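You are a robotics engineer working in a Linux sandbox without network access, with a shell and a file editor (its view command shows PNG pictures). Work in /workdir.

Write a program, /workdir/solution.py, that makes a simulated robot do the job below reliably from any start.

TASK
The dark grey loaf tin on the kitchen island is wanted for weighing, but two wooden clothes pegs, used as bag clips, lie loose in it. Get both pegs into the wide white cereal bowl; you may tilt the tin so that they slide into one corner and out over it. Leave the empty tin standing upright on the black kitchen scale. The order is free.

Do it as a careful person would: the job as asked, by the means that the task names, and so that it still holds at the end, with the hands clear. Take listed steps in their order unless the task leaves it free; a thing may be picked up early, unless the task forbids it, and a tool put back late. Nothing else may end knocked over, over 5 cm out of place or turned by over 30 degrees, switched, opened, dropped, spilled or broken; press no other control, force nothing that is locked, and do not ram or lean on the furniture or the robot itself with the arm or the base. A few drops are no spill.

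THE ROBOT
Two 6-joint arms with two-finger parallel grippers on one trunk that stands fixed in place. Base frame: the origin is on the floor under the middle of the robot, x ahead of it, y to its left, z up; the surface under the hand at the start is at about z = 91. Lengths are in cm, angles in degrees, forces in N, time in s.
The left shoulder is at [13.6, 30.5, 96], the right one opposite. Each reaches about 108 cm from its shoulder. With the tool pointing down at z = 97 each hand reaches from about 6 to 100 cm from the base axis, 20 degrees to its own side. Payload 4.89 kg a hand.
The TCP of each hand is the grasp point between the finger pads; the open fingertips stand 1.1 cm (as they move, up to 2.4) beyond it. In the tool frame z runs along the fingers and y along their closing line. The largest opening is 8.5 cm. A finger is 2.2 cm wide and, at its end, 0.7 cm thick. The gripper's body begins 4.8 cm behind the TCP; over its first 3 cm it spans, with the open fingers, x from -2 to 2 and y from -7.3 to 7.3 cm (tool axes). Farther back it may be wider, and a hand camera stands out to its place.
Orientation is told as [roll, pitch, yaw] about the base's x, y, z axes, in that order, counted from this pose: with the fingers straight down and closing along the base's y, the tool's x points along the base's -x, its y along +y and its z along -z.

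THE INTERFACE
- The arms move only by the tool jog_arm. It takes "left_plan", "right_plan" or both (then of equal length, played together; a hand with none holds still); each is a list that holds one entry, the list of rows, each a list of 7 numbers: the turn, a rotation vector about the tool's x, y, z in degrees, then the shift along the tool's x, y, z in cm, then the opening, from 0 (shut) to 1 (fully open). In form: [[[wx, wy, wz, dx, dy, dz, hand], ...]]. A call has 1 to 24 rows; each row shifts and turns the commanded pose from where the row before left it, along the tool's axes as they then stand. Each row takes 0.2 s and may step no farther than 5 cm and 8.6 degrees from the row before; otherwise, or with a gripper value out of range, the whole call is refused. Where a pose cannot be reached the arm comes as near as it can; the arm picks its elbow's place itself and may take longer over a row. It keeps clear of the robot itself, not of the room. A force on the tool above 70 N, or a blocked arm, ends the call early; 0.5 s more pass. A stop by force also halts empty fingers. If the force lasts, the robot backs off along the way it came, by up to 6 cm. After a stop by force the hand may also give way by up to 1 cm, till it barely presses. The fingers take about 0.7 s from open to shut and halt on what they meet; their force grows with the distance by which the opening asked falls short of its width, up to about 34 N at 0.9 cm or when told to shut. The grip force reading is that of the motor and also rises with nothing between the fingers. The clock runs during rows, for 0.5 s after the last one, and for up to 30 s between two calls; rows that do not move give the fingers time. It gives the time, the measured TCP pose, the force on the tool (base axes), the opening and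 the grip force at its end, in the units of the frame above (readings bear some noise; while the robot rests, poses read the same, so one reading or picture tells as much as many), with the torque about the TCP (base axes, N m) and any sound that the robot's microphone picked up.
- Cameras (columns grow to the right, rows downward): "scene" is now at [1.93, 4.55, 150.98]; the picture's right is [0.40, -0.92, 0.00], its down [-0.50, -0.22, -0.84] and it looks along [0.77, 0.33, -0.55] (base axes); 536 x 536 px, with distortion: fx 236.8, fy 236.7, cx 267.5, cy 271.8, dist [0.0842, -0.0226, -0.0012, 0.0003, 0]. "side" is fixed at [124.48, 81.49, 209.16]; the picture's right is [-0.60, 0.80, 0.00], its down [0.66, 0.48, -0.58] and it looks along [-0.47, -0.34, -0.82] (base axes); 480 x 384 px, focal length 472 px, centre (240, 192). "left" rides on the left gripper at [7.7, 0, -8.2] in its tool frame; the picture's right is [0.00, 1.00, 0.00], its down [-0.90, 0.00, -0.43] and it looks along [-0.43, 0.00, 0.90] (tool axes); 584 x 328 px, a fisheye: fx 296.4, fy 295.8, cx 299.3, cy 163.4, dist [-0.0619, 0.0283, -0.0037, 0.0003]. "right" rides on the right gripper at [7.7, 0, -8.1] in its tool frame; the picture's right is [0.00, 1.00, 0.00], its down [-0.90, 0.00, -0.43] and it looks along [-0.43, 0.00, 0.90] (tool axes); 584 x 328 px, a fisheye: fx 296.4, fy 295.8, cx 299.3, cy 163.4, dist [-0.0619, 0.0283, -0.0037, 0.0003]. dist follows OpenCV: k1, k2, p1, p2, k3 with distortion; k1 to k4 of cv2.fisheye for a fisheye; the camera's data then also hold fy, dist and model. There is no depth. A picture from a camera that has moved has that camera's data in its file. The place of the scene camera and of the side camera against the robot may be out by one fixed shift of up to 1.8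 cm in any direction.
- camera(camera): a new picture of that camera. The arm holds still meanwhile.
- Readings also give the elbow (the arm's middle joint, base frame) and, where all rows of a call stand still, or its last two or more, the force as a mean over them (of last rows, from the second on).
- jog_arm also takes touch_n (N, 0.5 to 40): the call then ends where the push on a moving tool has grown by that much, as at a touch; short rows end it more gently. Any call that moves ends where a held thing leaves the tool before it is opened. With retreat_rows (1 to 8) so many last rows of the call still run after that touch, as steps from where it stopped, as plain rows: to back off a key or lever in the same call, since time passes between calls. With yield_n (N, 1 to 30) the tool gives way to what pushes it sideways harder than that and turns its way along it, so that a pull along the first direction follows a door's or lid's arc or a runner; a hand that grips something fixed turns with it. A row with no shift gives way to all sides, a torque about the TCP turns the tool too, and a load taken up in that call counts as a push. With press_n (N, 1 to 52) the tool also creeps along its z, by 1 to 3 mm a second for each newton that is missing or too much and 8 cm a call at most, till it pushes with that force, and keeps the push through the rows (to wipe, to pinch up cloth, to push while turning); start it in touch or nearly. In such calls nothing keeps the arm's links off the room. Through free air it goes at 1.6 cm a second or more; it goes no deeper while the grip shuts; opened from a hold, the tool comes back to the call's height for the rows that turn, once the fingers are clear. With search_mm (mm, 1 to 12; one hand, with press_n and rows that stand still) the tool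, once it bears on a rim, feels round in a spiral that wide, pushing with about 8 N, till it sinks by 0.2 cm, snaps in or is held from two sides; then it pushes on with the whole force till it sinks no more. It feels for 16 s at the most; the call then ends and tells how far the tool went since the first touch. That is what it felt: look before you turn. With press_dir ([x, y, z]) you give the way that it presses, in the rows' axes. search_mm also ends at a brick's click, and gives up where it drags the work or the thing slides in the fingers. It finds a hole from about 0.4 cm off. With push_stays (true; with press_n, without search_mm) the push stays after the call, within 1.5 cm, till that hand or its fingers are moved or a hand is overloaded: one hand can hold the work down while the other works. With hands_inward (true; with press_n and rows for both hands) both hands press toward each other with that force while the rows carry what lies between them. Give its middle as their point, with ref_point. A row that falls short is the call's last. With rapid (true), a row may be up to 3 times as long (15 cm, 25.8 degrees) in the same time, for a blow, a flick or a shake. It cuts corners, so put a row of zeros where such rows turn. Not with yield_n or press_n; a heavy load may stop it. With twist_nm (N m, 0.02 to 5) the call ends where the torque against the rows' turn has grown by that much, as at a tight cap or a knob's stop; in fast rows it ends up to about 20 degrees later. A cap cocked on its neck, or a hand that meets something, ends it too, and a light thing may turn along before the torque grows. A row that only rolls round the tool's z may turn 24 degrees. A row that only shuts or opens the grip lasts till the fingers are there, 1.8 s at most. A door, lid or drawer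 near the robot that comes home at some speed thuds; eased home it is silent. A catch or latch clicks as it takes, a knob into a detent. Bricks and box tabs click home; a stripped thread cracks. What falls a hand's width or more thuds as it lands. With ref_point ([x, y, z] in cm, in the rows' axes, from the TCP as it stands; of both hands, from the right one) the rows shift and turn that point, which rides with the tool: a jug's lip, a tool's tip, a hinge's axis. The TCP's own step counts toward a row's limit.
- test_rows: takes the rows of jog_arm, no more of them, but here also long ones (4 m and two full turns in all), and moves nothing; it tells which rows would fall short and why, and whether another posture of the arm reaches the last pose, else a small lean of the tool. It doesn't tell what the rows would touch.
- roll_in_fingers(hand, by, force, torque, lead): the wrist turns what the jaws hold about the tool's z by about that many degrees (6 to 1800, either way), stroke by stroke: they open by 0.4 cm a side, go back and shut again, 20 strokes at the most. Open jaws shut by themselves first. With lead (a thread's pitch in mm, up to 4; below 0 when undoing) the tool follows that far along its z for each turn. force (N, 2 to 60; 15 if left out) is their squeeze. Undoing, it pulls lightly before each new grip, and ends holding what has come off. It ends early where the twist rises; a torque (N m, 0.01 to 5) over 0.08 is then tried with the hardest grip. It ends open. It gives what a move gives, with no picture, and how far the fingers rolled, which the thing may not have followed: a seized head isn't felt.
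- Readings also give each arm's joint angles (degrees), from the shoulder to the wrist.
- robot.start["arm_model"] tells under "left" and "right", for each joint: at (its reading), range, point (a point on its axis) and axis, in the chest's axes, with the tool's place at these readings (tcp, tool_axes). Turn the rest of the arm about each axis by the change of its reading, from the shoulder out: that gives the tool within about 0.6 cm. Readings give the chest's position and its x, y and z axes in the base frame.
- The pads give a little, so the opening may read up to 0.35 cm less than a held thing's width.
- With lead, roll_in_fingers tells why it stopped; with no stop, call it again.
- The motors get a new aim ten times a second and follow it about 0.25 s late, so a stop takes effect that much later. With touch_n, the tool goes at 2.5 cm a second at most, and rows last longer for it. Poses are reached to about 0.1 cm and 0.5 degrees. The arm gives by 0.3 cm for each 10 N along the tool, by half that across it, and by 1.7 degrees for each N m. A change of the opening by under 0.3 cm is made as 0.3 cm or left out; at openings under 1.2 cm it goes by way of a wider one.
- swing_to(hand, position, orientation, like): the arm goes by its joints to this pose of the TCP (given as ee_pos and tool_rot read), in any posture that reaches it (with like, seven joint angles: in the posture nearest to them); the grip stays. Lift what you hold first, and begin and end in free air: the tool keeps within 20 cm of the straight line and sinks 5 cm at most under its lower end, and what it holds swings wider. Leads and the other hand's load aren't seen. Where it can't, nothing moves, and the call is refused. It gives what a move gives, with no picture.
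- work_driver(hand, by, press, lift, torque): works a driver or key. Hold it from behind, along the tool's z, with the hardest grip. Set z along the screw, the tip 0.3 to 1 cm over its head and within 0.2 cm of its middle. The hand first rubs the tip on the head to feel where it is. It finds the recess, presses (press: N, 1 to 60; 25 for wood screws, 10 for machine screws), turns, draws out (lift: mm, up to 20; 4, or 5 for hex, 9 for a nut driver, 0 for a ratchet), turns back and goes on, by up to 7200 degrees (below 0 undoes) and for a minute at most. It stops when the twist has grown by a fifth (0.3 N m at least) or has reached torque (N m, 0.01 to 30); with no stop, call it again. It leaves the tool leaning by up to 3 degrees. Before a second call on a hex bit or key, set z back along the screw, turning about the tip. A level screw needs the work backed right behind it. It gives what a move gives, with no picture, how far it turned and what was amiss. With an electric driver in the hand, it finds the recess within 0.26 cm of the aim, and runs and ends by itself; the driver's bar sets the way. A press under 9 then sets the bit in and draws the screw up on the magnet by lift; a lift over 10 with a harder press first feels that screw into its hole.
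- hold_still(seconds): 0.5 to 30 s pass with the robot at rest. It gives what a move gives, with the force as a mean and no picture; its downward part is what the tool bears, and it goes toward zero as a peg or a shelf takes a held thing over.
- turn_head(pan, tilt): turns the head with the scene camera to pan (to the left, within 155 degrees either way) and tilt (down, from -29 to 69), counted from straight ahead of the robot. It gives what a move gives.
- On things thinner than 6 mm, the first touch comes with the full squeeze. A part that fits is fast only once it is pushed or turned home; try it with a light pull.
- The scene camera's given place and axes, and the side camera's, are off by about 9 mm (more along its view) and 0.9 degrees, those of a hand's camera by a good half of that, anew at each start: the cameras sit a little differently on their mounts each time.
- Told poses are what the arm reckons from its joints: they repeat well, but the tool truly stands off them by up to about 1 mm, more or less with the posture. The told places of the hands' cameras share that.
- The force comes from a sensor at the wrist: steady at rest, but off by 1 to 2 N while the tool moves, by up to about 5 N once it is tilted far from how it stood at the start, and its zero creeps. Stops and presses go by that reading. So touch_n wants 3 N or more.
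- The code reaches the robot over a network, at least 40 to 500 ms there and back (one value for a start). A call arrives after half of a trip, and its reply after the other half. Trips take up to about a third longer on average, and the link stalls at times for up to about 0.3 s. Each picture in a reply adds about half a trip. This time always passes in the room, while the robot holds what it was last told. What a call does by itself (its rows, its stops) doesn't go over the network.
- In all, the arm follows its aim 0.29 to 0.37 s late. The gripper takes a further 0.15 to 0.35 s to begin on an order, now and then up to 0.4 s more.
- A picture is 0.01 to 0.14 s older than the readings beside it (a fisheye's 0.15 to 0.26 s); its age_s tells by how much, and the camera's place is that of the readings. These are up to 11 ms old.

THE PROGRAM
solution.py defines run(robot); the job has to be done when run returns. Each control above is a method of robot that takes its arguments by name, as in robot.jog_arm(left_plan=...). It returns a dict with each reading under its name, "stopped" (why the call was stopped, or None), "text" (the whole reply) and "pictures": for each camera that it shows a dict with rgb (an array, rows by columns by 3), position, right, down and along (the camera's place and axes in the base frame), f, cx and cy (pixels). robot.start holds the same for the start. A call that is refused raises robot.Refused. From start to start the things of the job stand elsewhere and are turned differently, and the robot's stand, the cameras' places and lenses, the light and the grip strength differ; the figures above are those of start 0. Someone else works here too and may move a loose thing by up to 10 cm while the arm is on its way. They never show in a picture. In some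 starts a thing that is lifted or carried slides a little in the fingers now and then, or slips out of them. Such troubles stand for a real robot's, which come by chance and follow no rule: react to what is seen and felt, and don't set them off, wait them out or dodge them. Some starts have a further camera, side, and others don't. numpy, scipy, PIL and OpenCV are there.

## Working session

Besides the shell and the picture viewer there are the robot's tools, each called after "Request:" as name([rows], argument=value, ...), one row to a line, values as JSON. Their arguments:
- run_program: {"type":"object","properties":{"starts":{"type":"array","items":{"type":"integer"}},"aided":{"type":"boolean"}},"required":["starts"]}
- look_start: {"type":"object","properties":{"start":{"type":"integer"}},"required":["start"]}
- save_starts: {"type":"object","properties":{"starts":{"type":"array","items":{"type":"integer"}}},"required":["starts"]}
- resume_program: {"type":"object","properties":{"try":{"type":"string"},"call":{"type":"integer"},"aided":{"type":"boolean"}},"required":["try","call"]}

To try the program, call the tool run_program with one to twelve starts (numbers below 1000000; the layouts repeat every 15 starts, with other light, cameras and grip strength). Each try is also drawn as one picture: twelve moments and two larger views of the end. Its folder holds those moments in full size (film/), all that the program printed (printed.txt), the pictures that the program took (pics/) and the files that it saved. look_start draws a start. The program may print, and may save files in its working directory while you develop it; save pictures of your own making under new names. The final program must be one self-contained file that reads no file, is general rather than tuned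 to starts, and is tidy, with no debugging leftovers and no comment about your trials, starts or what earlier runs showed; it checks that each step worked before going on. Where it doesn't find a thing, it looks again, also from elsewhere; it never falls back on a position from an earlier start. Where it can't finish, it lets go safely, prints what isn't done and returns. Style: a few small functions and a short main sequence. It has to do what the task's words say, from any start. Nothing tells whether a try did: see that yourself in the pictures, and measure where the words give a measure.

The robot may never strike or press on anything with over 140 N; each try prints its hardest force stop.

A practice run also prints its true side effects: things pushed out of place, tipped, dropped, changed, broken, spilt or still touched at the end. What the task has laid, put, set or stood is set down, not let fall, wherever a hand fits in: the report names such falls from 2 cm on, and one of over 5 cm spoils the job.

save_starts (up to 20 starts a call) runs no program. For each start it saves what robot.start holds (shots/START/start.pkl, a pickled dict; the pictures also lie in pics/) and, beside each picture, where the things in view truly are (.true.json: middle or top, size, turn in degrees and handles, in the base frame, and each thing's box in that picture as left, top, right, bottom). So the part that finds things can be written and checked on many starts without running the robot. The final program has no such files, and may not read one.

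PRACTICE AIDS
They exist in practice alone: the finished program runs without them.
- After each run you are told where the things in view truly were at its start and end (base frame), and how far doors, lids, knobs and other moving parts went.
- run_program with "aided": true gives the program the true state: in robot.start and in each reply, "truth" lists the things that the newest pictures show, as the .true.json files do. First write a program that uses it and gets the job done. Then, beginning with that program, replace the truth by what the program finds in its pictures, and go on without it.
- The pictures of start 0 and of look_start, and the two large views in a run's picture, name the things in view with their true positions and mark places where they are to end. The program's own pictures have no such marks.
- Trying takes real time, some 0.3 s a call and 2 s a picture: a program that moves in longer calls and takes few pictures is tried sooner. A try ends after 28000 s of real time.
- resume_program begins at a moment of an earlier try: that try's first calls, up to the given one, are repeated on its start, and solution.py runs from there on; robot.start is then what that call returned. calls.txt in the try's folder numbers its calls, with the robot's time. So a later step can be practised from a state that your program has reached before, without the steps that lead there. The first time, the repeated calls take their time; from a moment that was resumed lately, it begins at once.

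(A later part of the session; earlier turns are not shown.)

```bash
cd /workdir && ls && cat final.py
```

```text
aided.py
base.py
carry_stats.py
dev_tail.py
exp_tail.py
final.py
k2.py
k3.py
kin.py
mounts.pkl
ov.py
per.py
pics
runs
sheet.py
shots
slide.py
solution.py
start0
t1.py
t2.py
t3.py
t4.py
t5.py
t6.py
t7.py
v
vis.py
"""Put the two clothes pegs from the loaf tin into the cereal bowl and stand the tin on the kitchen scale.

The left arm does the work and its hand camera does the looking. Lengths are in cm, angles in degrees.
"""
import itertools
from collections import namedtuple

import cv2
import numpy as np
from numpy.linalg import norm
from scipy.ndimage import map_coordinates
from scipy.optimize import least_squares
from scipy.spatial.transform import Rotation

UP = np.array([0.0, 0.0, 1.0])
DOWN = np.diag([-1.0, 1.0, -1.0])  # the tool's axes with the fingers straight down
ARM_BASE = np.array([6.0, 42.0, 96.0])
CAMERA = np.array([7.7, 0.0, -8.2])  # in the tool's frame, as is GAZE
GAZE = np.array([-0.25, 0.0, 0.968])  # the middle of the picture's part that the fingers leave free
FULL_OPENING, FINGERTIP = 8.5, 2.3
COUNTER = 91.0
PEG_TOP = COUNTER + 1.3
OVER_RIMS = COUNTER + 12
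OVER_ALL = COUNTER + 21

# Where the camera is aimed to search the counter, as (x, y, heading of the hand).
STATIONS = [(75, 35, -90), (65, 10, 0), (100, 40, -90), (75, 5, -90)]
FURTHER_STATIONS = [(60, 50, -45), (90, 55, -135), (95, 15, -45), (55, -10, 0)]

Pose = namedtuple("Pose", "p R")
Shape = namedtuple("Shape", "name height rim foot outward flange white")
Fit = namedtuple("Fit", "pose quality seen")
Strip = namedtuple("Strip", "pose length width area")


class Trouble(Exception):
    """A step that cannot be finished."""


# Geometry

def turn(axis, degrees):
    return Rotation.from_rotvec(np.radians(degrees) * np.asarray(axis, float)).as_matrix()


def placed(pose, points):
    return pose.p + np.asarray(points) @ pose.R.T


def compose(outer, inner):
    return Pose(placed(outer, inner.p), outer.R @ inner.R)


def inverse(pose):
    return Pose(-pose.R.T @ pose.p, pose.R.T)


def shifted(pose, shift):
    return Pose(pose.p + shift, pose.R)


def at_height(pose, z):
    return shifted(pose, (z - pose.p[2]) * UP)


def apart(a, b):
    return norm((a.p - b.p)[:2])


def bearing(direction):
    return np.degrees(np.arctan2(direction[1], direction[0]))


def upright(pose, z):
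    return Pose(at_height(pose, z).p, turn(UP, bearing(pose.R[:, 0])))


def pointing_down(along):
    """Fingers down with the tool's x on a line, the way round that suits the left wrist."""
    return turn(UP, (bearing(along) + 150) % 180 - 150) @ DOWN


def make_shape(name, length, width, height, corner, taper, flange=0, white=False):
    """The outline of an upright thing with rounded corners, about the middle of its foot."""
    core = np.array([length / 2 - corner, width / 2 - corner, 0])
    angle = np.linspace(0, 2 * np.pi, 3600, endpoint=False)
    ray = np.c_[np.cos(angle), np.sin(angle), 0 * angle]
    ring = np.sign(ray + 1e-9) * core + corner * ray
    way = np.r_[0, np.cumsum(norm(np.diff(ring, axis=0, append=ring[:1]), axis=1))]
    evenly = np.linspace(0, way[-1], 96, endpoint=False)
    ring = np.stack([np.interp(evenly, way[:-1], c, period=way[-1]) for c in ring.T], axis=1)
    outward = (ring - np.clip(ring, -core, core)) / corner
    rim, foot = ring + height * UP, ring - taper * outward
    if flange:
        inner = rim - flange * outward
        rim, foot, outward = np.r_[rim, inner], np.r_[foot, inner], np.r_[outward, outward]
    return Shape(name, height, rim, foot, outward, flange, white)


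TIN = make_shape("tin", 24.8, 12.8, 7, 1.5, 1.8, flange=0.7)
BOWL = make_shape("bowl", 14.9, 14.9, 6.1, 7.45, 5, white=True)
SCALE = make_shape("scale", 19.9, 15.8, 3, 2.0, 0.8)  # its x points to the display


def gripper_boxes(opening):
    """The fingers, knuckles and palm as (x, y, z) ranges in the tool's frame, for the side of positive y."""
    half = opening / 2
    return np.array([[(-1.1, 1.1), (half - 0.1, half + 1.5), (-5, 2.4)],
                     [(-1.6, 1.6), (half - 0.1, half + 2.8), (-6, -1.4)],
                     [(-1.8, 1.8), (0, 7.3), (-7, -4.0)]])


# Seeing

class View:
    """A hand camera picture with the geometry to go between it and the room."""

    def __init__(self, picture, tool, opening, mount):
        self.cam, self.tool, self.opening = picture, tool, opening
        self.rgb = cv2.GaussianBlur(picture["rgb"].astype(np.float32), (0, 0), 0.8) + 8
        self.set_mount(mount)
        most, least = self.rgb.max(2), self.rgb.min(2)
        greyish = (least > 0.7 * most) & ~self.hidden()
        bright = greyish & (most >= np.percentile(most[greyish], 70))
        self.rgb /= np.median(self.rgb[bright], axis=0)

    def set_mount(self, mount):
        told = np.column_stack([self.cam[k] for k in ("right", "down", "along")])
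        self.eye = self.cam["position"] + told @ mount[:3]
        self.axes = told @ turn(mount[3:], 1)
        return self

    def bend(self, angle):
        return angle * np.polyval([*self.cam["dist"][::-1], 1], angle ** 2)

    def pixels(self, points):
        x, y, z = np.moveaxis((points - self.eye) @ self.axes, -1, 0)
        r = np.hypot(x, y) + 1e-9
        k = self.bend(np.minimum(np.arctan2(r, z), 1.5)) / r
        return np.stack([self.cam["cx"] + self.cam["f"] * k * x, self.cam["cy"] + self.cam["fy"] * k * y], -1)

    def on_counter(self, pixels):
        xy = (pixels - [self.cam["cx"], self.cam["cy"]]) / [self.cam["f"], self.cam["fy"]]
        r = norm(xy, axis=1) + 1e-9
        angles = np.linspace(0, 1.5, 300)
        angle = np.interp(r, self.bend(angles), angles)
        rays = np.c_[xy * (np.sin(angle) / r)[:, None], np.cos(angle)] @ self.axes.T
        return self.eye + rays * ((COUNTER - self.eye[2]) / np.minimum(rays[:, 2], -1e-3))[:, None]

    def sample(self, image, points):
        uv = self.pixels(points)
        return map_coordinates(image, [uv[..., 1], uv[..., 0]], order=1, cval=np.nan)

    def hidden(self, tin=None):
        """The pixels that show the lens's dark corners, the gripper or a tin at the given pose."""
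        rows, cols = np.indices(self.rgb.shape[:2])
        mask = (np.hypot(cols - self.cam["cx"], rows - self.cam["cy"]) > self.cam["f"] * 0.98).astype(np.uint8)
        solids = [placed(self.tool, np.array(list(itertools.product(*box))) * [1, side, 1])
                  for box in gripper_boxes(self.opening) for side in (-1, 1)]
        if tin is not None:
            solids.append(placed(tin, np.r_[TIN.rim + 0.5 * TIN.outward, TIN.foot]))
        for solid in solids:
            cv2.fillConvexPoly(mask, cv2.convexHull(self.pixels(solid).astype(np.int32)), 1)
        return cv2.dilate(mask, np.ones((7, 7))) > 0


def level_grid(middle, half, cell, z):
    x, y = np.meshgrid(*(c + np.arange(-half, half, cell) for c in middle[:2]))
    return np.dstack([x, y, np.full_like(x, z)])


def speckle_map(view, grid):
    """The fine pattern of the bare counter on a level grid; NaN where something else is seen."""
    soft = cv2.GaussianBlur(view.rgb, (0, 0), 3)
    bare = (soft.min(2) > 0.55) & (soft.min(2) > 0.8 * soft.max(2)) & ~view.hidden()
    plan = view.sample(np.where(bare, np.log(view.rgb.mean(2)), np.nan), grid)
    known = np.isfinite(plan) & (norm(grid - view.eye, axis=2) < 1.6 * (view.eye[2] - COUNTER))
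    plan, weight = np.where(known, plan, 0).astype(np.float32), known.astype(np.float32)
    fine, coarse = (cv2.GaussianBlur(plan, (0, 0), s) / (cv2.GaussianBlur(weight, (0, 0), s) + 1e-6) for s in (1, 8))
    return np.where(known, np.clip(fine - coarse, -0.15, 0.15), np.nan)


def speckle_matches(views, half=18, slack=22):
    """For each pair of views, the pixels that show the same patches of the counter."""
    grid = level_grid(np.mean(STATIONS, axis=0), 52, 0.15, COUNTER)
    for (a, map_a), (b, map_b) in itertools.combinations([(v, speckle_map(v, grid)) for v in views], 2):
        both, map_b, found = np.isfinite(map_a + map_b), np.nan_to_num(map_b), []
        for i, j in itertools.product(range(half + slack, len(grid) - half - slack, half), repeat=2):
            patch, area = (np.s_[i - r:i + r + 1, j - r:j + r + 1] for r in (half, half + slack))
            if both[patch].mean() > 0.9:
                likeness = cv2.matchTemplate(map_b[area], np.nan_to_num(map_a[patch]), cv2.TM_CCOEFF_NORMED)
                _, best, _, (dj, di) = cv2.minMaxLoc(likeness)
                if best > 0.55:
                    found.append([a.pixels(grid[i, j]), b.pixels(grid[i + di - slack, j + dj - slack])])
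        if found:
            yield a, b, np.array(found)


def calibrate(views):
    """The camera's shift and turn on its mount that make the views of the counter agree."""
    matches = list(speckle_matches(views))

    def misfit(mount):
        gaps = [(a.set_mount(mount).on_counter(uv[:, 0]) - b.set_mount(mount).on_counter(uv[:, 1])).ravel()
                for a, b, uv in matches]
        return np.concatenate(gaps + [0.1 * mount])

    rough = least_squares(misfit, np.zeros(6), loss="soft_l1", f_scale=0.2).x
    return least_squares(misfit, rough, loss="cauchy", f_scale=0.1).x


def shading(view, shape):
    """A picture in which the thing is darker than what lies round it."""
    if not shape.white:
        return np.log(view.rgb.max(2)) / 0.3
    size = int(2.2 * view.cam["f"] / (view.eye[2] - COUNTER)) | 1
    least = view.rgb.min(2)
    smooth = cv2.morphologyEx(least, cv2.MORPH_OPEN, cv2.getStructuringElement(cv2.MORPH_ELLIPSE, (size, size)))
    cream = np.clip(cv2.GaussianBlur(np.log(view.rgb[..., 1] / view.rgb[..., 2]), (0, 0), 1.5), -0.03, 0.08)
    return -(np.log(least * smooth) + 3 * cream) / 0.25


def edge_evidence(view, shape, shade, places, turns, gap, every):
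    """For each trial pose and outline point: 1 for a clear edge, 0 for none, NaN where unseen."""
    rim, foot, outward = (part[::every] @ turns.transpose(0, 2, 1) for part in (shape.rim, shape.foot, shape.outward))
    wall, edge = rim - foot, rim + places[:, None]
    if not shape.white:
        wall_shows = np.sum((edge - view.eye) * np.cross(np.cross(outward, wall), wall), axis=-1) > 0
        edge = edge - wall * wall_shows[..., None]
    step = np.tanh(view.sample(shade, edge + gap * outward) - view.sample(shade, edge - gap * outward))
    may_shine = shape.flange and gap < 0.5
    return np.maximum(step, -0.5 * step if may_shine else -0.3)


def fit_outline(view, shape, guess, spread, cover=None, in_hand=False):
    """The pose that fits the outline best, within a spread of shifts and turns along the guess's axes."""
    shade = shading(view, shape)
    shade[view.hidden(cover)] = np.nan
    pivot = placed(inverse(guess), view.tool.p) if in_hand else np.zeros(3)

    def judge(trials, gap, every=1):
        turns = guess.R @ Rotation.from_rotvec(trials[:, 3:], degrees=True).as_matrix()
        places = placed(guess, trials[:, :3] + pivot) - turns @ pivot
        evidence = edge_evidence(view, shape, shade, places, turns, gap, every)
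        return np.nan_to_num(evidence, nan=0.55 * in_hand).mean(1), evidence, places, turns

    rng = np.random.default_rng(0)
    spread, gap = np.array(spread, float), 0.6 if shape.white else 1.0
    jitter = np.minimum(spread / 2, gap * np.array([1, 1, 0.5, 3, 3, 6]))
    count = int(np.clip(np.prod(np.maximum(1, 2 * spread / (jitter + 1e-9))), 3000, 40000))
    trials = rng.uniform(-1, 1, (count, 6)) * spread
    trials = trials[np.argsort(-judge(trials, gap, len(shape.rim) // 40 | 1)[0])]
    best = trials[np.sort(np.unique(trials[:, :3] // (2.5 * jitter[:3] + 1e-9), axis=0, return_index=True)[1])]
    for shrink in 0.78 ** np.arange(12):
        best = best[:max(2, int(30 * shrink)), None]
        steps = rng.normal(size=(len(best), 400 // len(best), 6)) * jitter * shrink
        trials = np.clip(np.concatenate([best, best + steps], axis=1), -spread, spread)
        scores = judge(trials.reshape(-1, 6), max(0.2, gap * shrink))[0].reshape(len(best), -1)
        best = trials[np.arange(len(best)), scores.argmax(1)][np.argsort(-scores.max(1))]
    _, (evidence,), (place,), (rotation,) = judge(best[:1], 0.25)
    seen = np.isfinite(evidence)
    return Fit(Pose(place, rotation), np.nansum(evidence) / max(1, seen.sum()), seen.mean())


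def score(fit):
    return fit.quality * fit.seen


def locate_bowl(view, guess):
    fit = fit_outline(view, BOWL, guess, [12, 12, 0, 0, 0, 0])
    return fit.pose if fit.quality > 0.55 and fit.seen > 0.4 else None


def locate_tin(view, guess):
    """The tin near a guess: on the counter, on the scale, or leaning from one to the other."""
    fit = max((fit_outline(view, TIN, upright(guess, z), [12, 12, 0, 0, 0, 40])
               for z in (COUNTER, COUNTER + SCALE.height)), key=score)
    leaning = fit_outline(view, TIN, upright(fit.pose, COUNTER + 1.5), [2.5, 2.5, 1.5, 20, 12, 6])
    if score(leaning) > score(fit) + 0.1:
        fit = leaning
    return fit.pose if fit.quality > 0.5 and fit.seen > 0.4 else None


def locate_scale(view, guess, tin):
    """The scale near a guess, even if partly under the tin; its pale display tells which way it faces."""
    fit = fit_outline(view, SCALE, guess, [12, 12, 0, 0, 0, 30], cover=tin)
    display = np.array(list(itertools.product(np.linspace(7.3, 8.5, 5), np.linspace(-3, 1.5, 15), [SCALE.height])))
    ways = [Pose(fit.pose.p, fit.pose.R @ turn(UP, angle)) for angle in (0, 180)]
    paleness = [np.median(np.nan_to_num(view.sample(view.rgb[..., 1], placed(way, display)))) for way in ways]
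    shows = max(paleness) > 1.3 * min(paleness)
    return ways[np.argmax(paleness)] if shows and fit.quality > 0.6 and fit.seen > 0.15 else None


def wooden_strips(view, middle, half):
    """The patches of a peg's colour near a place."""
    red, green, blue = np.moveaxis(view.rgb, 2, 0)
    wood = (red > 0.15) & (blue < 0.72 * red) & (blue > 0.2 * red) & (green > 0.55 * red) & (green < 0.9 * red)
    grid = level_grid(middle, half, 0.1, PEG_TOP)
    plan = (view.sample((wood & ~view.hidden()).astype(np.float32), grid) > 0.5).astype(np.uint8)
    plan = cv2.morphologyEx(plan, cv2.MORPH_CLOSE, cv2.getStructuringElement(cv2.MORPH_ELLIPSE, (7, 7)))
    for contour in cv2.findContours(plan, cv2.RETR_EXTERNAL, cv2.CHAIN_APPROX_SIMPLE)[0]:
        (col, row), (a, b), angle = cv2.minAreaRect(contour)
        area = cv2.contourArea(contour) / 100
        if area > 2:
            pose = Pose(grid[0, 0] + [col / 10, row / 10, 0], turn(UP, angle + 90 * (b > a)))
            yield Strip(pose, max(a, b) / 10, min(a, b) / 10, area)


def single_pegs(view, middle, half):
    """The poses of the lone pegs near a place, the nearest first."""
    poses = [s.pose for s in wooden_strips(view, middle, half) if 5.8 < s.length < 8.5 and 0.8 < s.width < 2.4]
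    return sorted(poses, key=lambda pose: norm(pose.p - middle))


def inside(shape, pose, point):
    offset = placed(inverse(pose), point)
    return bool(np.all(np.sum((offset - shape.rim) * shape.outward, axis=1) < -0.5))


# Moving

class Arm:
    """One arm with its gripper and hand camera."""

    def __init__(self, robot, side):
        self.robot, self.side, self.reply = robot, side, robot.start
        self.asked_opening, self.mount, self.gripped_at = FULL_OPENING, np.zeros(6), None

    @property
    def pose(self):
        tool_rot = Rotation.from_euler("xyz", self.reply[f"{self.side}_tool_rot"], degrees=True)
        return Pose(np.array(self.reply[f"{self.side}_ee_pos"]), tool_rot.as_matrix() @ DOWN)

    @property
    def opening(self):
        return self.reply[f"{self.side}_opening"]

    @property
    def holds(self):
        return self.asked_opening == 0 and self.opening > 0.3

    def rows(self, goal, step):
        start = self.pose
        a, b = (Rotation.from_matrix(pose.R @ DOWN).as_rotvec(degrees=True) for pose in (start, goal))
        count = int(max(norm(goal.p - start.p), norm(b - a) / 2) / step) + 1
        turns = Rotation.from_rotvec(np.linspace(a, b, count + 1), degrees=True).as_matrix() @ DOWN
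        return [np.r_[Rotation.from_matrix(before.T @ after).as_rotvec(degrees=True),
                      before.T @ (goal.p - start.p) / count, self.asked_opening / FULL_OPENING].tolist()
                for before, after in zip(turns, turns[1:])]

    def play(self, rows, **guard):
        for i in range(0, len(rows), 24):
            self.reply = self.robot.jog_arm(**{f"{self.side}_plan": [rows[i:i + 24]]}, **guard)
            if self.reply["stopped"]:
                return False
        return True

    def move(self, goal, step=4.0, **guard):
        """Go straight to a pose; False if stopped on the way."""
        return self.play(self.rows(goal, step), **guard)

    def rise(self, z):
        if self.pose.p[2] < z - 0.5:
            self.move(at_height(self.pose, z), step=2.5)

    def set_opening(self, opening):
        self.asked_opening = opening
        self.play([[0] * 6 + [opening / FULL_OPENING]] * 3)

    def grip(self):
        self.set_opening(0)
        self.gripped_at = self.pose

    def reaches(self, goal):
        return "every row is in reach" in self.robot.test_rows(**{f"{self.side}_plan": [self.rows(goal, 15)]})["text"]

    def reachable(self, goal, pivot=(0, 0, 0)):
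        """The goal, leaned outward about a point of the tool's frame as little as the reach allows."""
        out = turn(UP, bearing(goal.p - ARM_BASE))[:, 0]
        for lean in range(0, 50, 5):
            leaned = turn(np.cross(out, UP), lean) @ goal.R
            pose = Pose(placed(goal, pivot) - leaned @ pivot, leaned)
            if self.reaches(shifted(pose, 2 * out)):
                return pose
        raise Trouble("a place is out of reach")

    def look(self):
        self.reply = self.robot.hold_still(seconds=0.5)
        return View(self.robot.camera(camera=self.side)["pictures"][self.side], self.pose, self.opening, self.mount)

    def look_at(self, point, rotation, distance):
        aim = CAMERA + distance * GAZE
        self.rise(OVER_ALL)
        self.move(self.reachable(Pose(point - rotation @ aim, rotation), aim))
        return self.look()


class Scene:
    """Where the things are, kept up to date by looking."""

    def __init__(self, arm):
        self.arm, self.known = arm, {}
        arm.set_opening(0)
        self.overview = self.survey(STATIONS)
        arm.mount = calibrate([view for _, view in self.overview])

    def survey(self, stations):
        spots = [Pose(np.array([x, y, COUNTER]), turn(UP, heading)) for x, y, heading in stations]
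        return [(spot, self.arm.look_at(spot.p, spot.R @ DOWN, 45)) for spot in spots]

    def surveys(self):
        yield [(spot, view.set_mount(self.arm.mount)) for spot, view in self.overview]
        yield self.survey(FURTHER_STATIONS)
        yield self.survey(STATIONS)

    def guesses(self, shape):
        """Where a thing was last seen, then its likeliest places in ever more views of the counter."""
        if shape.name in self.known:
            yield self.known[shape.name]
        for views in self.surveys():
            fits = [fit_outline(view, shape, spot, [32, 32, 0, 0, 0, 0 if shape.white else 90]) for spot, view in views]
            yield from (fit.pose for fit in sorted(fits, key=score, reverse=True) if score(fit) > 0.35)

    def locate(self, shape, view, guess):
        if shape is SCALE:
            pose = locate_scale(view, guess, self.known.get(TIN.name))
        else:
            pose = (locate_tin if shape is TIN else locate_bowl)(view, guess)
        if pose is not None:
            self.known[shape.name] = pose
        return pose

    def find(self, shape):
        """A thing's pose from a close look, and that view."""
        for guess in self.guesses(shape):
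            for _ in range(3):
                view = self.arm.look_at(guess.p + shape.height * UP, pointing_down(guess.R[:, 1]), 33 - shape.height)
                pose = self.locate(shape, view, guess)
                if pose is None:
                    break
                if apart(pose, guess) < 3:
                    return pose, view
                guess = pose
        raise Trouble(f"the {shape.name} was not found")

    def contents(self, shape):
        pose, view = self.find(shape)
        return [s for s in wooden_strips(view, pose.p, 13) if inside(shape, pose, s.pose.p)]

    def stray_peg(self):
        """A peg outside the bowl that two views from different sides show at the same place."""
        bowl, tin = self.known[BOWL.name], self.known[TIN.name]
        between = [(*(bowl.p + tin.p)[:2] / 2, heading) for heading in (-90, 0)]
        for station in between + STATIONS + FURTHER_STATIONS:
            (spot, view), = self.survey([station])
            for guess in single_pegs(view, spot.p, 35):
                if not inside(BOWL, bowl, guess.p):
                    close = self.arm.look_at(guess.p, pointing_down(guess.R[:, 0]), 32)
                    for peg in single_pegs(close, guess.p, 8):
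                        if apart(peg, guess) < 1.2:
                            return peg
        raise Trouble("a peg was not found")


# The pegs

def pick_peg(arm, peg):
    """Take a peg across its middle, just off the floor that it lies on; False if it is not held then."""
    hover = arm.reachable(Pose(at_height(peg, OVER_RIMS).p, pointing_down(peg.R[:, 0])))
    arm.set_opening(3.4)
    arm.move(at_height(hover, OVER_ALL))
    arm.move(hover)
    again = single_pegs(arm.look(), peg.p, 8)
    if not again or apart(again[0], peg) > 1:
        return False
    grasp = Pose(again[0].p, hover.R)
    if arm.move(at_height(grasp, PEG_TOP + FINGERTIP + 1), step=0.5, touch_n=5):
        arm.move(at_height(grasp, COUNTER + 1), step=0.3, touch_n=4)
    if arm.pose.p[2] - FINGERTIP > PEG_TOP - 0.4:
        return False
    arm.move(shifted(arm.pose, 0.35 * UP))
    arm.grip()
    arm.rise(OVER_RIMS)
    return arm.holds


def free_spot(bowl, others, hand):
    """Where to hover over the bowl, so that the peg comes to lie beside any other."""
    rotation = pointing_down(others[0].pose.R[:, 0] if others else hand.R[:, 0])
    across = (others[0].pose.p - bowl.p) @ rotation[:, 1] if others else 1.2
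    return at_height(Pose(bowl.p + (across - np.copysign(2.4, across)) * rotation[:, 1], rotation), OVER_RIMS)


def lay_peg(scene, others):
    """Carry the held peg over the bowl, lower it until it touches and let go."""
    arm, bowl = scene.arm, scene.known[BOWL.name]
    spot = shifted(free_spot(bowl, others, arm.pose), -bowl.p)
    for _ in range(5):
        hover = arm.reachable(shifted(spot, bowl.p))
        arm.move(hover)
        before, bowl = bowl, scene.locate(BOWL, arm.look(), bowl) or scene.find(BOWL)[0]
        if not arm.holds:
            return
        if apart(bowl, before) > 1 or apart(arm.pose, hover) > 1:
            continue
        if arm.move(at_height(hover, PEG_TOP + FINGERTIP + 2), step=0.5, touch_n=5):
            arm.move(at_height(hover, COUNTER + 1), step=0.3, touch_n=4)
            arm.set_opening(arm.opening + 0.8)
            return
        arm.rise(OVER_RIMS)
    raise Trouble("a peg could not be lowered into the bowl")


def move_pegs(scene):
    for _ in range(10):
        in_bowl, in_tin = scene.contents(BOWL), scene.contents(TIN)
        if not in_tin and (len(in_bowl) > 1 or sum(strip.area for strip in in_bowl) > 12.5):
            return
        if pick_peg(scene.arm, in_tin[0].pose if in_tin else scene.stray_peg()):
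            lay_peg(scene, in_bowl)
    raise Trouble("a peg could not be picked up")


# The tin

WALL_LEAN = 17
WALL_GRIPS = [(38, 1.0), (42, 2.0), (45, 3.5)]  # the hand's pitch along the wall and its way back from the middle
CARRY_HEIGHT = COUNTER + SCALE.height + 3


def on_pan(scale, tin):
    """The pose of the tin on the middle of the pan, lengthwise to the display, turned as little as may be."""
    quarter = np.copysign(90, scale.R[:, 1] @ tin.R[:, 0])
    return compose(scale, Pose(np.array([-1.5, 0, SCALE.height]), turn(UP, quarter)))


def wall_grip(arm, tin, goal):
    """The tool's pose in the tin's frame for a grip on its near long wall that reaches both places.

    The hand is pitched along the wall, so that the pads' length bears the tin's overhang.
    """
    ahead, aside = np.sign((tin.p - ARM_BASE) @ tin.R[:, :2]) * [1, -1]
    for pitch, back in WALL_GRIPS:
        rotation = turn([1, 0, 0], -aside * WALL_LEAN) @ turn([0, 1, 0], -ahead * pitch) @ np.diag([ahead, -ahead, -1])
        grip = Pose(np.array([-ahead * back, aside * 5.8, TIN.height - 1.45]), rotation)
        if all(arm.reaches(compose(at_height(pose, CARRY_HEIGHT + 2), grip)) for pose in (tin, goal)):
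            return grip
    raise Trouble("the tin or the scale is out of reach")


def way_out(tool):
    """Two poses that lead away from a grip: up the slope of the wall between the fingers, then backward."""
    slope = UP - tool.R[2, 1] * tool.R[:, 1]
    above = shifted(tool, 6.5 * slope / norm(slope))
    return above, shifted(above, -10 * tool.R[:, 2])


def take_tin(scene, tin, grip):
    """Shut the fingers on the tin's wall; False if the tin has moved or is not held."""
    arm = scene.arm
    arm.set_opening(4)
    for pose in reversed(way_out(compose(tin, grip))):
        arm.move(pose)
    again = scene.locate(TIN, arm.look(), tin)
    if again is None or apart(again, tin) > 1 or again.R[:, 0] @ tin.R[:, 0] < np.cos(np.radians(5)):
        return False
    if arm.move(compose(tin, grip), step=0.5, touch_n=6):
        arm.grip()
    return arm.holds and arm.opening < 1.6


def carry_tin(scene, grip):
    """Bring the tin over the pan in stages, lifting it by what it sinks in the fingers; False if that fails."""
    arm = scene.arm
    arm.rise(CARRY_HEIGHT + grip.p[2])
    for _ in range(8):
        view = arm.look()
        if not arm.holds:
            return False
        tin = compose(view.tool, inverse(grip))
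        hanging = fit_outline(view, TIN, tin, [2.5, 0.5, 2.5, 18, 12, 3], in_hand=True).pose
        scene.known[TIN.name] = hanging
        goal = on_pan(scene.known[SCALE.name], tin)
        if apart(tin, goal) < 1:
            scale = scene.locate(SCALE, view, scene.known[SCALE.name])
            if scale is None or apart(tin, on_pan(scale, tin)) < 1:
                return scale is not None
            goal = on_pan(scale, tin)
        sag = max(0, tin.p[2] - placed(hanging, TIN.foot)[:, 2].min())
        if sag > 1:
            arm.rise(CARRY_HEIGHT + grip.p[2] + sag)
        stage = Pose(tin.p + (goal.p - tin.p) * min(1, 18 / apart(tin, goal)), goal.R)
        arm.move(compose(at_height(stage, CARRY_HEIGHT + sag), grip), step=2.5)
    return False


def set_down(arm, depth):
    """Lower the hand until what it holds is borne from below; False if nothing is there."""
    return not arm.move(shifted(arm.pose, -depth * UP), step=0.2, touch_n=6)


def release(arm):
    arm.set_opening(4)
    for pose in way_out(arm.pose):
        arm.move(pose, step=2)


def put_back(arm):
    """Stand whatever is held where it was taken from, and draw the hand back."""
    if arm.holds:
        arm.move(at_height(arm.gripped_at, max(arm.pose.p[2], arm.gripped_at.p[2])), step=2.5)
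        set_down(arm, arm.pose.p[2] - arm.gripped_at.p[2] + SCALE.height)
    release(arm)


def stands_on_pan(scene, tin):
    scale = scene.known.get(SCALE.name)
    return scale is not None and tin.R[2, 2] > 0.997 and norm((tin.p - on_pan(scale, tin).p) * [1, 1, 2]) < 2.5


def move_tin(scene):
    arm = scene.arm
    for _ in range(6):
        tin, _ = scene.find(TIN)
        if stands_on_pan(scene, tin):
            return
        scale, _ = scene.find(SCALE)
        grip = wall_grip(arm, tin, on_pan(scale, tin))
        if take_tin(scene, tin, grip) and carry_tin(scene, grip) and set_down(arm, 6):
            release(arm)
        else:
            put_back(arm)
    raise Trouble("the tin could not be stood on the pan")


def run(robot):
    steps = [(move_pegs, "both pegs into the bowl"), (move_tin, "the empty tin upright onto the scale")]
    arm, idle = Arm(robot, "left"), Arm(robot, "right")
    try:
        idle.move(Pose(np.array([idle.pose.p[0], -35, idle.pose.p[2] + 5]), idle.pose.R))
        scene = Scene(arm)
        while steps:
            steps[0][0](scene)
            steps.pop(0)
        print("Done: both pegs lie in the bowl and the empty tin stands on the scale.")
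    except (Trouble, robot.Refused) as trouble:
        put_back(arm)
        arm.rise(OVER_ALL)
        print(f"Stopped, as {trouble}. Not done: {'; '.join(job for _, job in steps)}.")
```

```bash
cd /workdir && cat exp_tail.py; echo ------; cat dev_tail.py; echo -----; for s in 101 103 107; do echo == $s; cat runs/012_start$s/log.txt | cut -c1-220 | head -70; done
```

```text
import pickle
np.set_printoptions(suppress=True,precision=2,linewidth=200)
def mk(pitch,e):
    dep=4.68*np.cos(np.radians(pitch))-1.35*np.sin(np.radians(pitch))-0.25
    R=turn([1,0,0],-13)@turn([0,1,0],-pitch)@np.diag([1,-1,-1])
    return Pose(np.array([-e,5.9,7])+R[:,2]*dep/-R[2,2],R)
def run(robot):
    arm=Arm(robot,'left'); idle=Arm(robot,'right'); LOG=open('log.txt','w'); V=[]
    idle.move(Pose(np.array([idle.pose.p[0], -35, idle.pose.p[2] + 5]), idle.pose.R))
    Scene(arm)
    def tin():
        r=robot.camera(camera='left'); return [t for t in r['truth'] if t['name']=='loaf tin'][0],r['pictures']['left']
    def rep(tag):
        arm.reply=robot.hold_still(seconds=.5); t,pic=tin(); L=arm.reply
        V.append(dict(tag=tag,pic=pic,pose=tuple(arm.pose),opening=arm.opening,mount=arm.mount,truth=t,grip=tuple(grip),kind=(pitch,e),F=L['left_ft_force']))
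        print('  ',tag,(np.array(t['centre'])-c0).round(1),'t',t['tilt'],t['foot_top_z'],'Fz',L['left_ft_force'][2],'op',L['left_opening'],end='',file=LOG,flush=True)
    t=[t for t in robot.start['truth'] if t['name']=='loaf tin'][0]
    for pitch,e in TRIALS:
        c0=np.array(t['centre']); T=Pose(c0*[1,1,0]+91*UP,turn(UP,t['yaw']%180))
        print('\n',pitch,e,end='',file=LOG)
        grip=mk(pitch,e); g=compose(T,grip); arm.set_opening(3.5)
        for p in reversed(way_out(g)): arm.move(p)
        if not arm.move(g,step=.5,touch_n=6): print(' STOP',end='',file=LOG)
        arm.grip(); g=arm.pose
        arm.move(shifted(g,6*UP),step=1); rep('lift')
        arm.move(shifted(g,6*UP+8*T.R[:,0]),step=2.5,touch_n=5); arm.move(shifted(g,6*UP),step=2.5,touch_n=5); rep('carry')
        arm.move(shifted(g,-0.3*UP),step=.5,touch_n=7); arm.set_opening(3.5)
        for p in way_out(arm.pose): arm.move(p,step=2)
        t=tin()[0]
    pickle.dump(V,open('views.pkl','wb'))
TRIALS=[(30,0),(40,0),(40,1.5),(45,2.5)]*4
------


# ---- development logging (not part of the final file)
import pickle as _pk, functools as _ft, sys as _sys, traceback as _tb
np.set_printoptions(suppress=True,precision=2,linewidth=200)
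_LOG=open('log.txt','w'); _log=_ft.partial(print,file=_LOG,flush=True); _V=[]
def _fmt(x):
    if isinstance(x,Pose): return 'P(%s yaw%.0f tilt%.0f)'%(x.p.round(2),bearing(x.R[:,0]),np.degrees(np.arccos(min(1,abs(x.R[2,2])))))
    if isinstance(x,Fit): return '%s q%.2f s%.2f'%(_fmt(x.pose),x.quality,x.seen)
    if isinstance(x,Strip): return '%s l%.1f w%.1f a%.1f'%(_fmt(x.pose),*x[1:])
    if isinstance(x,(list,tuple)): return '['+', '.join(map(_fmt,x))+']'
    if isinstance(x,View): return 'view'
    return str(x)
def _wrap(owner,name):
    f=owner[name] if isinstance(owner,dict) else getattr(owner,name)
    def g(*a,**k):
        r=f(*a,**k); _log('   =',name,[x.name for x in a if isinstance(x,Shape)] or '',_fmt(r)); return r
    if isinstance(owner,dict): owner[name]=g
    else: setattr(owner,name,g)
for _n in 'fit_outline calibrate single_pegs pick_peg lay_peg take_tin carry_tin set_down put_back stands_on_pan wall_grip locate_scale peg_grasp drag_peg'.split():
    if _n in globals(): _wrap(globals(),_n)
for _n in 'contents stray_peg'.split(): _wrap(Scene,_n)
_play=Arm.play
def _p(s,rows,**g):
    r=_play(s,rows,**g); L=s.reply
    _log('play',L['t'],len(rows),g or '',L['left_ee_pos'],L['left_tool_rot'],'F',L['left_ft_force'],'op',L['left_opening'],'el',L['left_joint angles'][3],'STOP' if L['stopped'] else '')
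    if L['stopped'] and 'changed by as much' not in L['stopped'] or 'sound' in L['text'] or 'short' in L['text'] or 'heard' in L['text']: _log('!!',[l for l in L['text'].split('\n') if not l.startswith(('left_','right_','chest','head','left j','t:'))])
    return r
Arm.play=_p
_look=Arm.look
def _l(s):
    v=_look(s); tag=_sys._getframe(1).f_code.co_name
    _V.append(dict(tag=tag,pic=v.cam,pose=tuple(v.tool),opening=v.opening,mount=s.mount)); _log('LOOK',len(_V)-1,tag,'F',s.reply['left_ft_force']); return v
Arm.look=_l
_run=run
def run(robot):
    try: _run(robot)
    finally: _pk.dump(_V,open('views.pkl','wb'))
-----
== 101

 30 0   lift [0.1 0.  6. ] t 1 [97.0, 104.1] Fz -3.6 op 0.68   carry [0.1 0.1 6. ] t 1 [96.9, 104.1] Fz -3.4 op 0.68
 40 0   lift [0.2 0.  6. ] t 0 [97.0, 104.1] Fz -3.0 op 0.77   carry [0.3 0.  6. ] t 0 [96.9, 104.0] Fz -2.9 op 0.77
 40 1.5   lift [-0.1  0.   6.1] t 1 [96.9, 104.3] Fz -3.5 op 0.77   carry [0. 0. 6.] t 0 [96.9, 104.1] Fz -2.7 op 0.77
 45 2.5   lift [0.  0.  5.9] t 1 [96.7, 104.0] Fz -2.9 op 0.84   carry [0.1 0.1 6.1] t 2 [96.8, 104.4] Fz -2.4 op 0.84
 30 0   lift [0.1 0.  4.2] t 4 [94.6, 102.9] Fz -3.5 op 1.08   carry [0.6 0.4 4.4] t 3 [94.6, 103.2] Fz -3.3 op 0.92
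 40 0   lift [0. 0. 6.] t 0 [97.0, 104.0] Fz -3.0 op 0.77   carry [ 0.2 -0.1  6. ] t 0 [97.0, 104.1] Fz -2.6 op 0.77
 40 1.5   lift [0. 0. 6.] t 0 [96.9, 104.0] Fz -3.0 op 0.77   carry [0.  0.1 5.8] t 2 [96.5, 104.1] Fz -3.2 op 0.77
 45 2.5   lift [0.1 0.  5.9] t 1 [96.8, 104.1] Fz -2.7 op 0.84   carry [0.1 0.1 6.1] t 1 [96.9, 104.4] Fz -2.4 op 0.84
 30 0   lift [0.5 0.1 5.2] t 5 [94.9, 104.4] Fz -3.4 op 0.77   carry [0.4 0.  5.1] t 6 [94.9, 104.4] Fz -3.0 op 0.77
 40 0   lift [0.1 0.3 4.1] t 7 [93.7, 103.6] Fz -2.6 op 0.99   carry [0.3 0.5 3.7] t 10 [92.5, 103.9] Fz -2.6 op 1.03
 40 1.5   lift [0. 0. 6.] t 0 [97.0, 104.1] Fz -2.6 op 0.77   carry [0.1 0.2 5.9] t 1 [96.7, 104.0] Fz -2.6 op 0.77
 45 2.5 STOP   lift [0.1 0.  6.2] t 0 [97.1, 104.2] Fz -2.3 op 0.84   carry [0.  0.1 6.1] t 1 [97.0, 104.2] Fz -2.1 op 0.84
 30 0   lift [0.1 0.  5.9] t 0 [96.9, 104.0] Fz -3.3 op 0.68   carry [0.1 0.  6. ] t 1 [96.9, 104.0] Fz -2.9 op 0.68
 40 0   lift [ 0.1 -0.1  6. ] t 0 [97.0, 104.0] Fz -2.8 op 0.77   carry [ 0.1 -0.1  6. ] t 0 [97.0, 104.0] Fz -2.2 op 0.77
 40 1.5   lift [0.1 0.1 6.1] t 0 [97.0, 104.2] Fz -2.5 op 0.77   carry [0.1 0.1 6. ] t 0 [96.9, 104.0] Fz -2.4 op 0.77
 45 2.5 STOP   lift [0.1 0.  5.9] t 0 [96.9, 104.0] Fz -2.1 op 1.03   carry [ 0.1 -0.1  6. ] t 0 [97.0, 104.1] Fz -2.0 op 1.03
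== 103

 30 0   lift [0.1 0.  5.9] t 1 [96.8, 104.1] Fz -4.6 op 0.68   carry [ 0.1 -0.1  5.9] t 1 [96.8, 104.1] Fz -4.5 op 0.68
 40 0   lift [0.3 0.3 5.8] t 4 [95.8, 104.8] Fz -5.4 op 0.76   carry [0.3 0.3 5.7] t 4 [95.6, 104.7] Fz -4.3 op 0.76
 40 1.5   lift [0.  0.  5.8] t 2 [96.6, 104.0] Fz -5.1 op 0.76   carry [0.  0.1 5.8] t 2 [96.6, 104.1] Fz -4.5 op 0.76
 45 2.5 STOP   lift [ 0.  -0.1  6. ] t 0 [96.9, 104.0] Fz -4.7 op 0.83   carry [0.1 0.  6.1] t 0 [97.0, 104.1] Fz -4.6 op 0.83
 30 0   lift [0.2 0.1 5.9] t 1 [96.8, 104.0] Fz -4.8 op 0.68   carry [0.6 0.3 4.6] t 8 [93.7, 104.4] Fz -4.3 op 0.79
 40 0   lift [0.1 0.  5.8] t 2 [96.6, 104.0] Fz -5.6 op 0.76   carry [0.1 0.  5.8] t 2 [96.5, 104.1] Fz -4.4 op 0.76
 40 1.5   lift [0.1 0.  5.9] t 2 [96.7, 104.1] Fz -4.8 op 0.76   carry [0.  0.  5.9] t 2 [96.6, 104.1] Fz -5.0 op 0.76
 45 2.5   lift [ 0.  -0.1  5.9] t 1 [96.8, 104.1] Fz -5.3 op 0.83   carry [ 0.1 -0.1  5.9] t 0 [96.9, 104.0] Fz -4.5 op 0.83
 30 0   lift [0.1 0.  6. ] t 1 [96.9, 104.2] Fz -5.0 op 0.68   carry [0.1 0.  6. ] t 1 [96.9, 104.0] Fz -4.2 op 0.68
 40 0   lift [0.  0.  5.8] t 2 [96.4, 104.2] Fz -4.7 op 0.76   carry [0.3 0.4 5.7] t 3 [95.9, 104.5] Fz -4.8 op 0.76
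 40 1.5   lift [0.  0.  5.8] t 2 [96.5, 104.1] Fz -5.6 op 0.76   carry [ 0.  -0.1  5.8] t 2 [96.6, 104.1] Fz -4.2 op 0.76
 45 2.5 STOP   lift [0.  0.1 6. ] t 0 [97.0, 104.0] Fz -4.6 op 0.83   carry [0.1 0.4 5.7] t 2 [96.3, 104.0] Fz -4.5 op 0.83
 30 0   lift [0.1 0.  5.9] t 1 [96.8, 104.0] Fz -4.8 op 0.68   carry [0.2 0.2 5.9] t 3 [96.2, 104.6] Fz -4.0 op 0.68
 40 0   lift [0.4 0.5 5. ] t 7 [94.3, 104.6] Fz -5.2 op 0.86   carry [0.5 0.4 5.1] t 7 [94.5, 104.7] Fz -4.0 op 0.86
 40 1.5   lift [0.  0.  5.8] t 2 [96.6, 104.0] Fz -4.8 op 0.76   carry [0.  0.  5.8] t 2 [96.5, 104.0] Fz -4.1 op 0.76
 45 2.5 STOP   lift [-0.1  0.   6. ] t 0 [97.0, 104.0] Fz -4.3 op 0.83   carry [0. 0. 6.] t 0 [97.0, 104.0] Fz -3.8 op 0.83
== 107

 30 0   lift [0.1 0.  5.9] t 1 [96.7, 104.0] Fz -4.5 op 0.68   carry [0.1 0.  5.9] t 1 [96.7, 104.1] Fz -4.9 op 0.71
 40 0   lift [ 0.1 -0.1  6.1] t 1 [97.0, 104.2] Fz -4.5 op 0.77   carry [0.1 0.  5.9] t 0 [96.9, 104.0] Fz -4.7 op 0.77
 40 1.5   lift [0.2 0.  6. ] t 0 [97.0, 104.1] Fz -4.5 op 0.77   carry [ 0.2 -0.1  6.1] t 0 [97.0, 104.1] Fz -4.2 op 0.77
 45 2.5 STOP   lift [0. 0. 6.] t 1 [96.9, 104.1] Fz -4.8 op 0.83   carry [0.1 0.2 5.8] t 1 [96.6, 104.1] Fz -4.6 op 0.83
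 30 0   lift [0.  0.1 6. ] t 1 [96.8, 104.1] Fz -4.6 op 0.68   carry [0.1 0.1 5.9] t 1 [96.8, 104.0] Fz -4.4 op 0.68
 40 0   lift [0.2 0.3 3.1] t 10 [92.2, 102.9] Fz -4.5 op 1.04   carry [0.1 0.4 3. ] t 10 [92.1, 102.9] Fz -4.5 op 1.04
 40 1.5   lift [0.1 0.1 6. ] t 0 [96.9, 104.0] Fz -4.6 op 0.77   carry [0.1 0.1 6. ] t 0 [96.9, 104.0] Fz -4.9 op 0.77
 45 2.5   lift [ 0.2 -0.1  6. ] t 1 [96.9, 104.2] Fz -4.9 op 0.83   carry [ 0.2 -0.1  6. ] t 0 [96.9, 104.1] Fz -4.3 op 0.83
 30 0   lift [0.1 0.1 6. ] t 1 [96.9, 104.1] Fz -4.4 op 0.68   carry [0.1 0.  6. ] t 0 [97.0, 104.1] Fz -4.0 op 0.68
 40 0   lift [0.4 0.3 4.7] t 10 [93.4, 105.1] Fz -4.9 op 1.04   carry [0.7 0.5 4.7] t 12 [93.0, 105.4] Fz -4.5 op 0.92
 40 1.5   lift [0.  0.  6.1] t 0 [97.1, 104.1] Fz -5.1 op 0.77   carry [-0.1 -0.1  6. ] t 0 [96.9, 104.0] Fz -4.8 op 0.77
 45 2.5   lift [0.  0.  5.9] t 0 [96.8, 104.0] Fz -4.9 op 0.83   carry [0.1 0.1 6.1] t 0 [97.0, 104.2] Fz -4.1 op 0.83
 30 0   lift [0.2 0.1 5.9] t 1 [96.7, 104.1] Fz -5.0 op 0.68   carry [0.1 0.  5.9] t 1 [96.8, 104.0] Fz -4.7 op 0.68
 40 0   lift [0.1 0.  6.1] t 1 [97.0, 104.2] Fz -4.4 op 0.77   carry [0.2 0.  5.9] t 1 [96.8, 104.0] Fz -4.5 op 0.77
 40 1.5   lift [0.2 0.1 5.9] t 0 [96.9, 103.9] Fz -4.7 op 0.77   carry [0.1 0.1 6. ] t 1 [96.8, 104.2] Fz -4.8 op 0.77
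 45 2.5 STOP   lift [0.1 0.  6.1] t 0 [97.0, 104.1] Fz -4.8 op 0.83   carry [0.1 0.2 5.9] t 1 [96.6, 104.2] Fz -4.9 op 0.83
```

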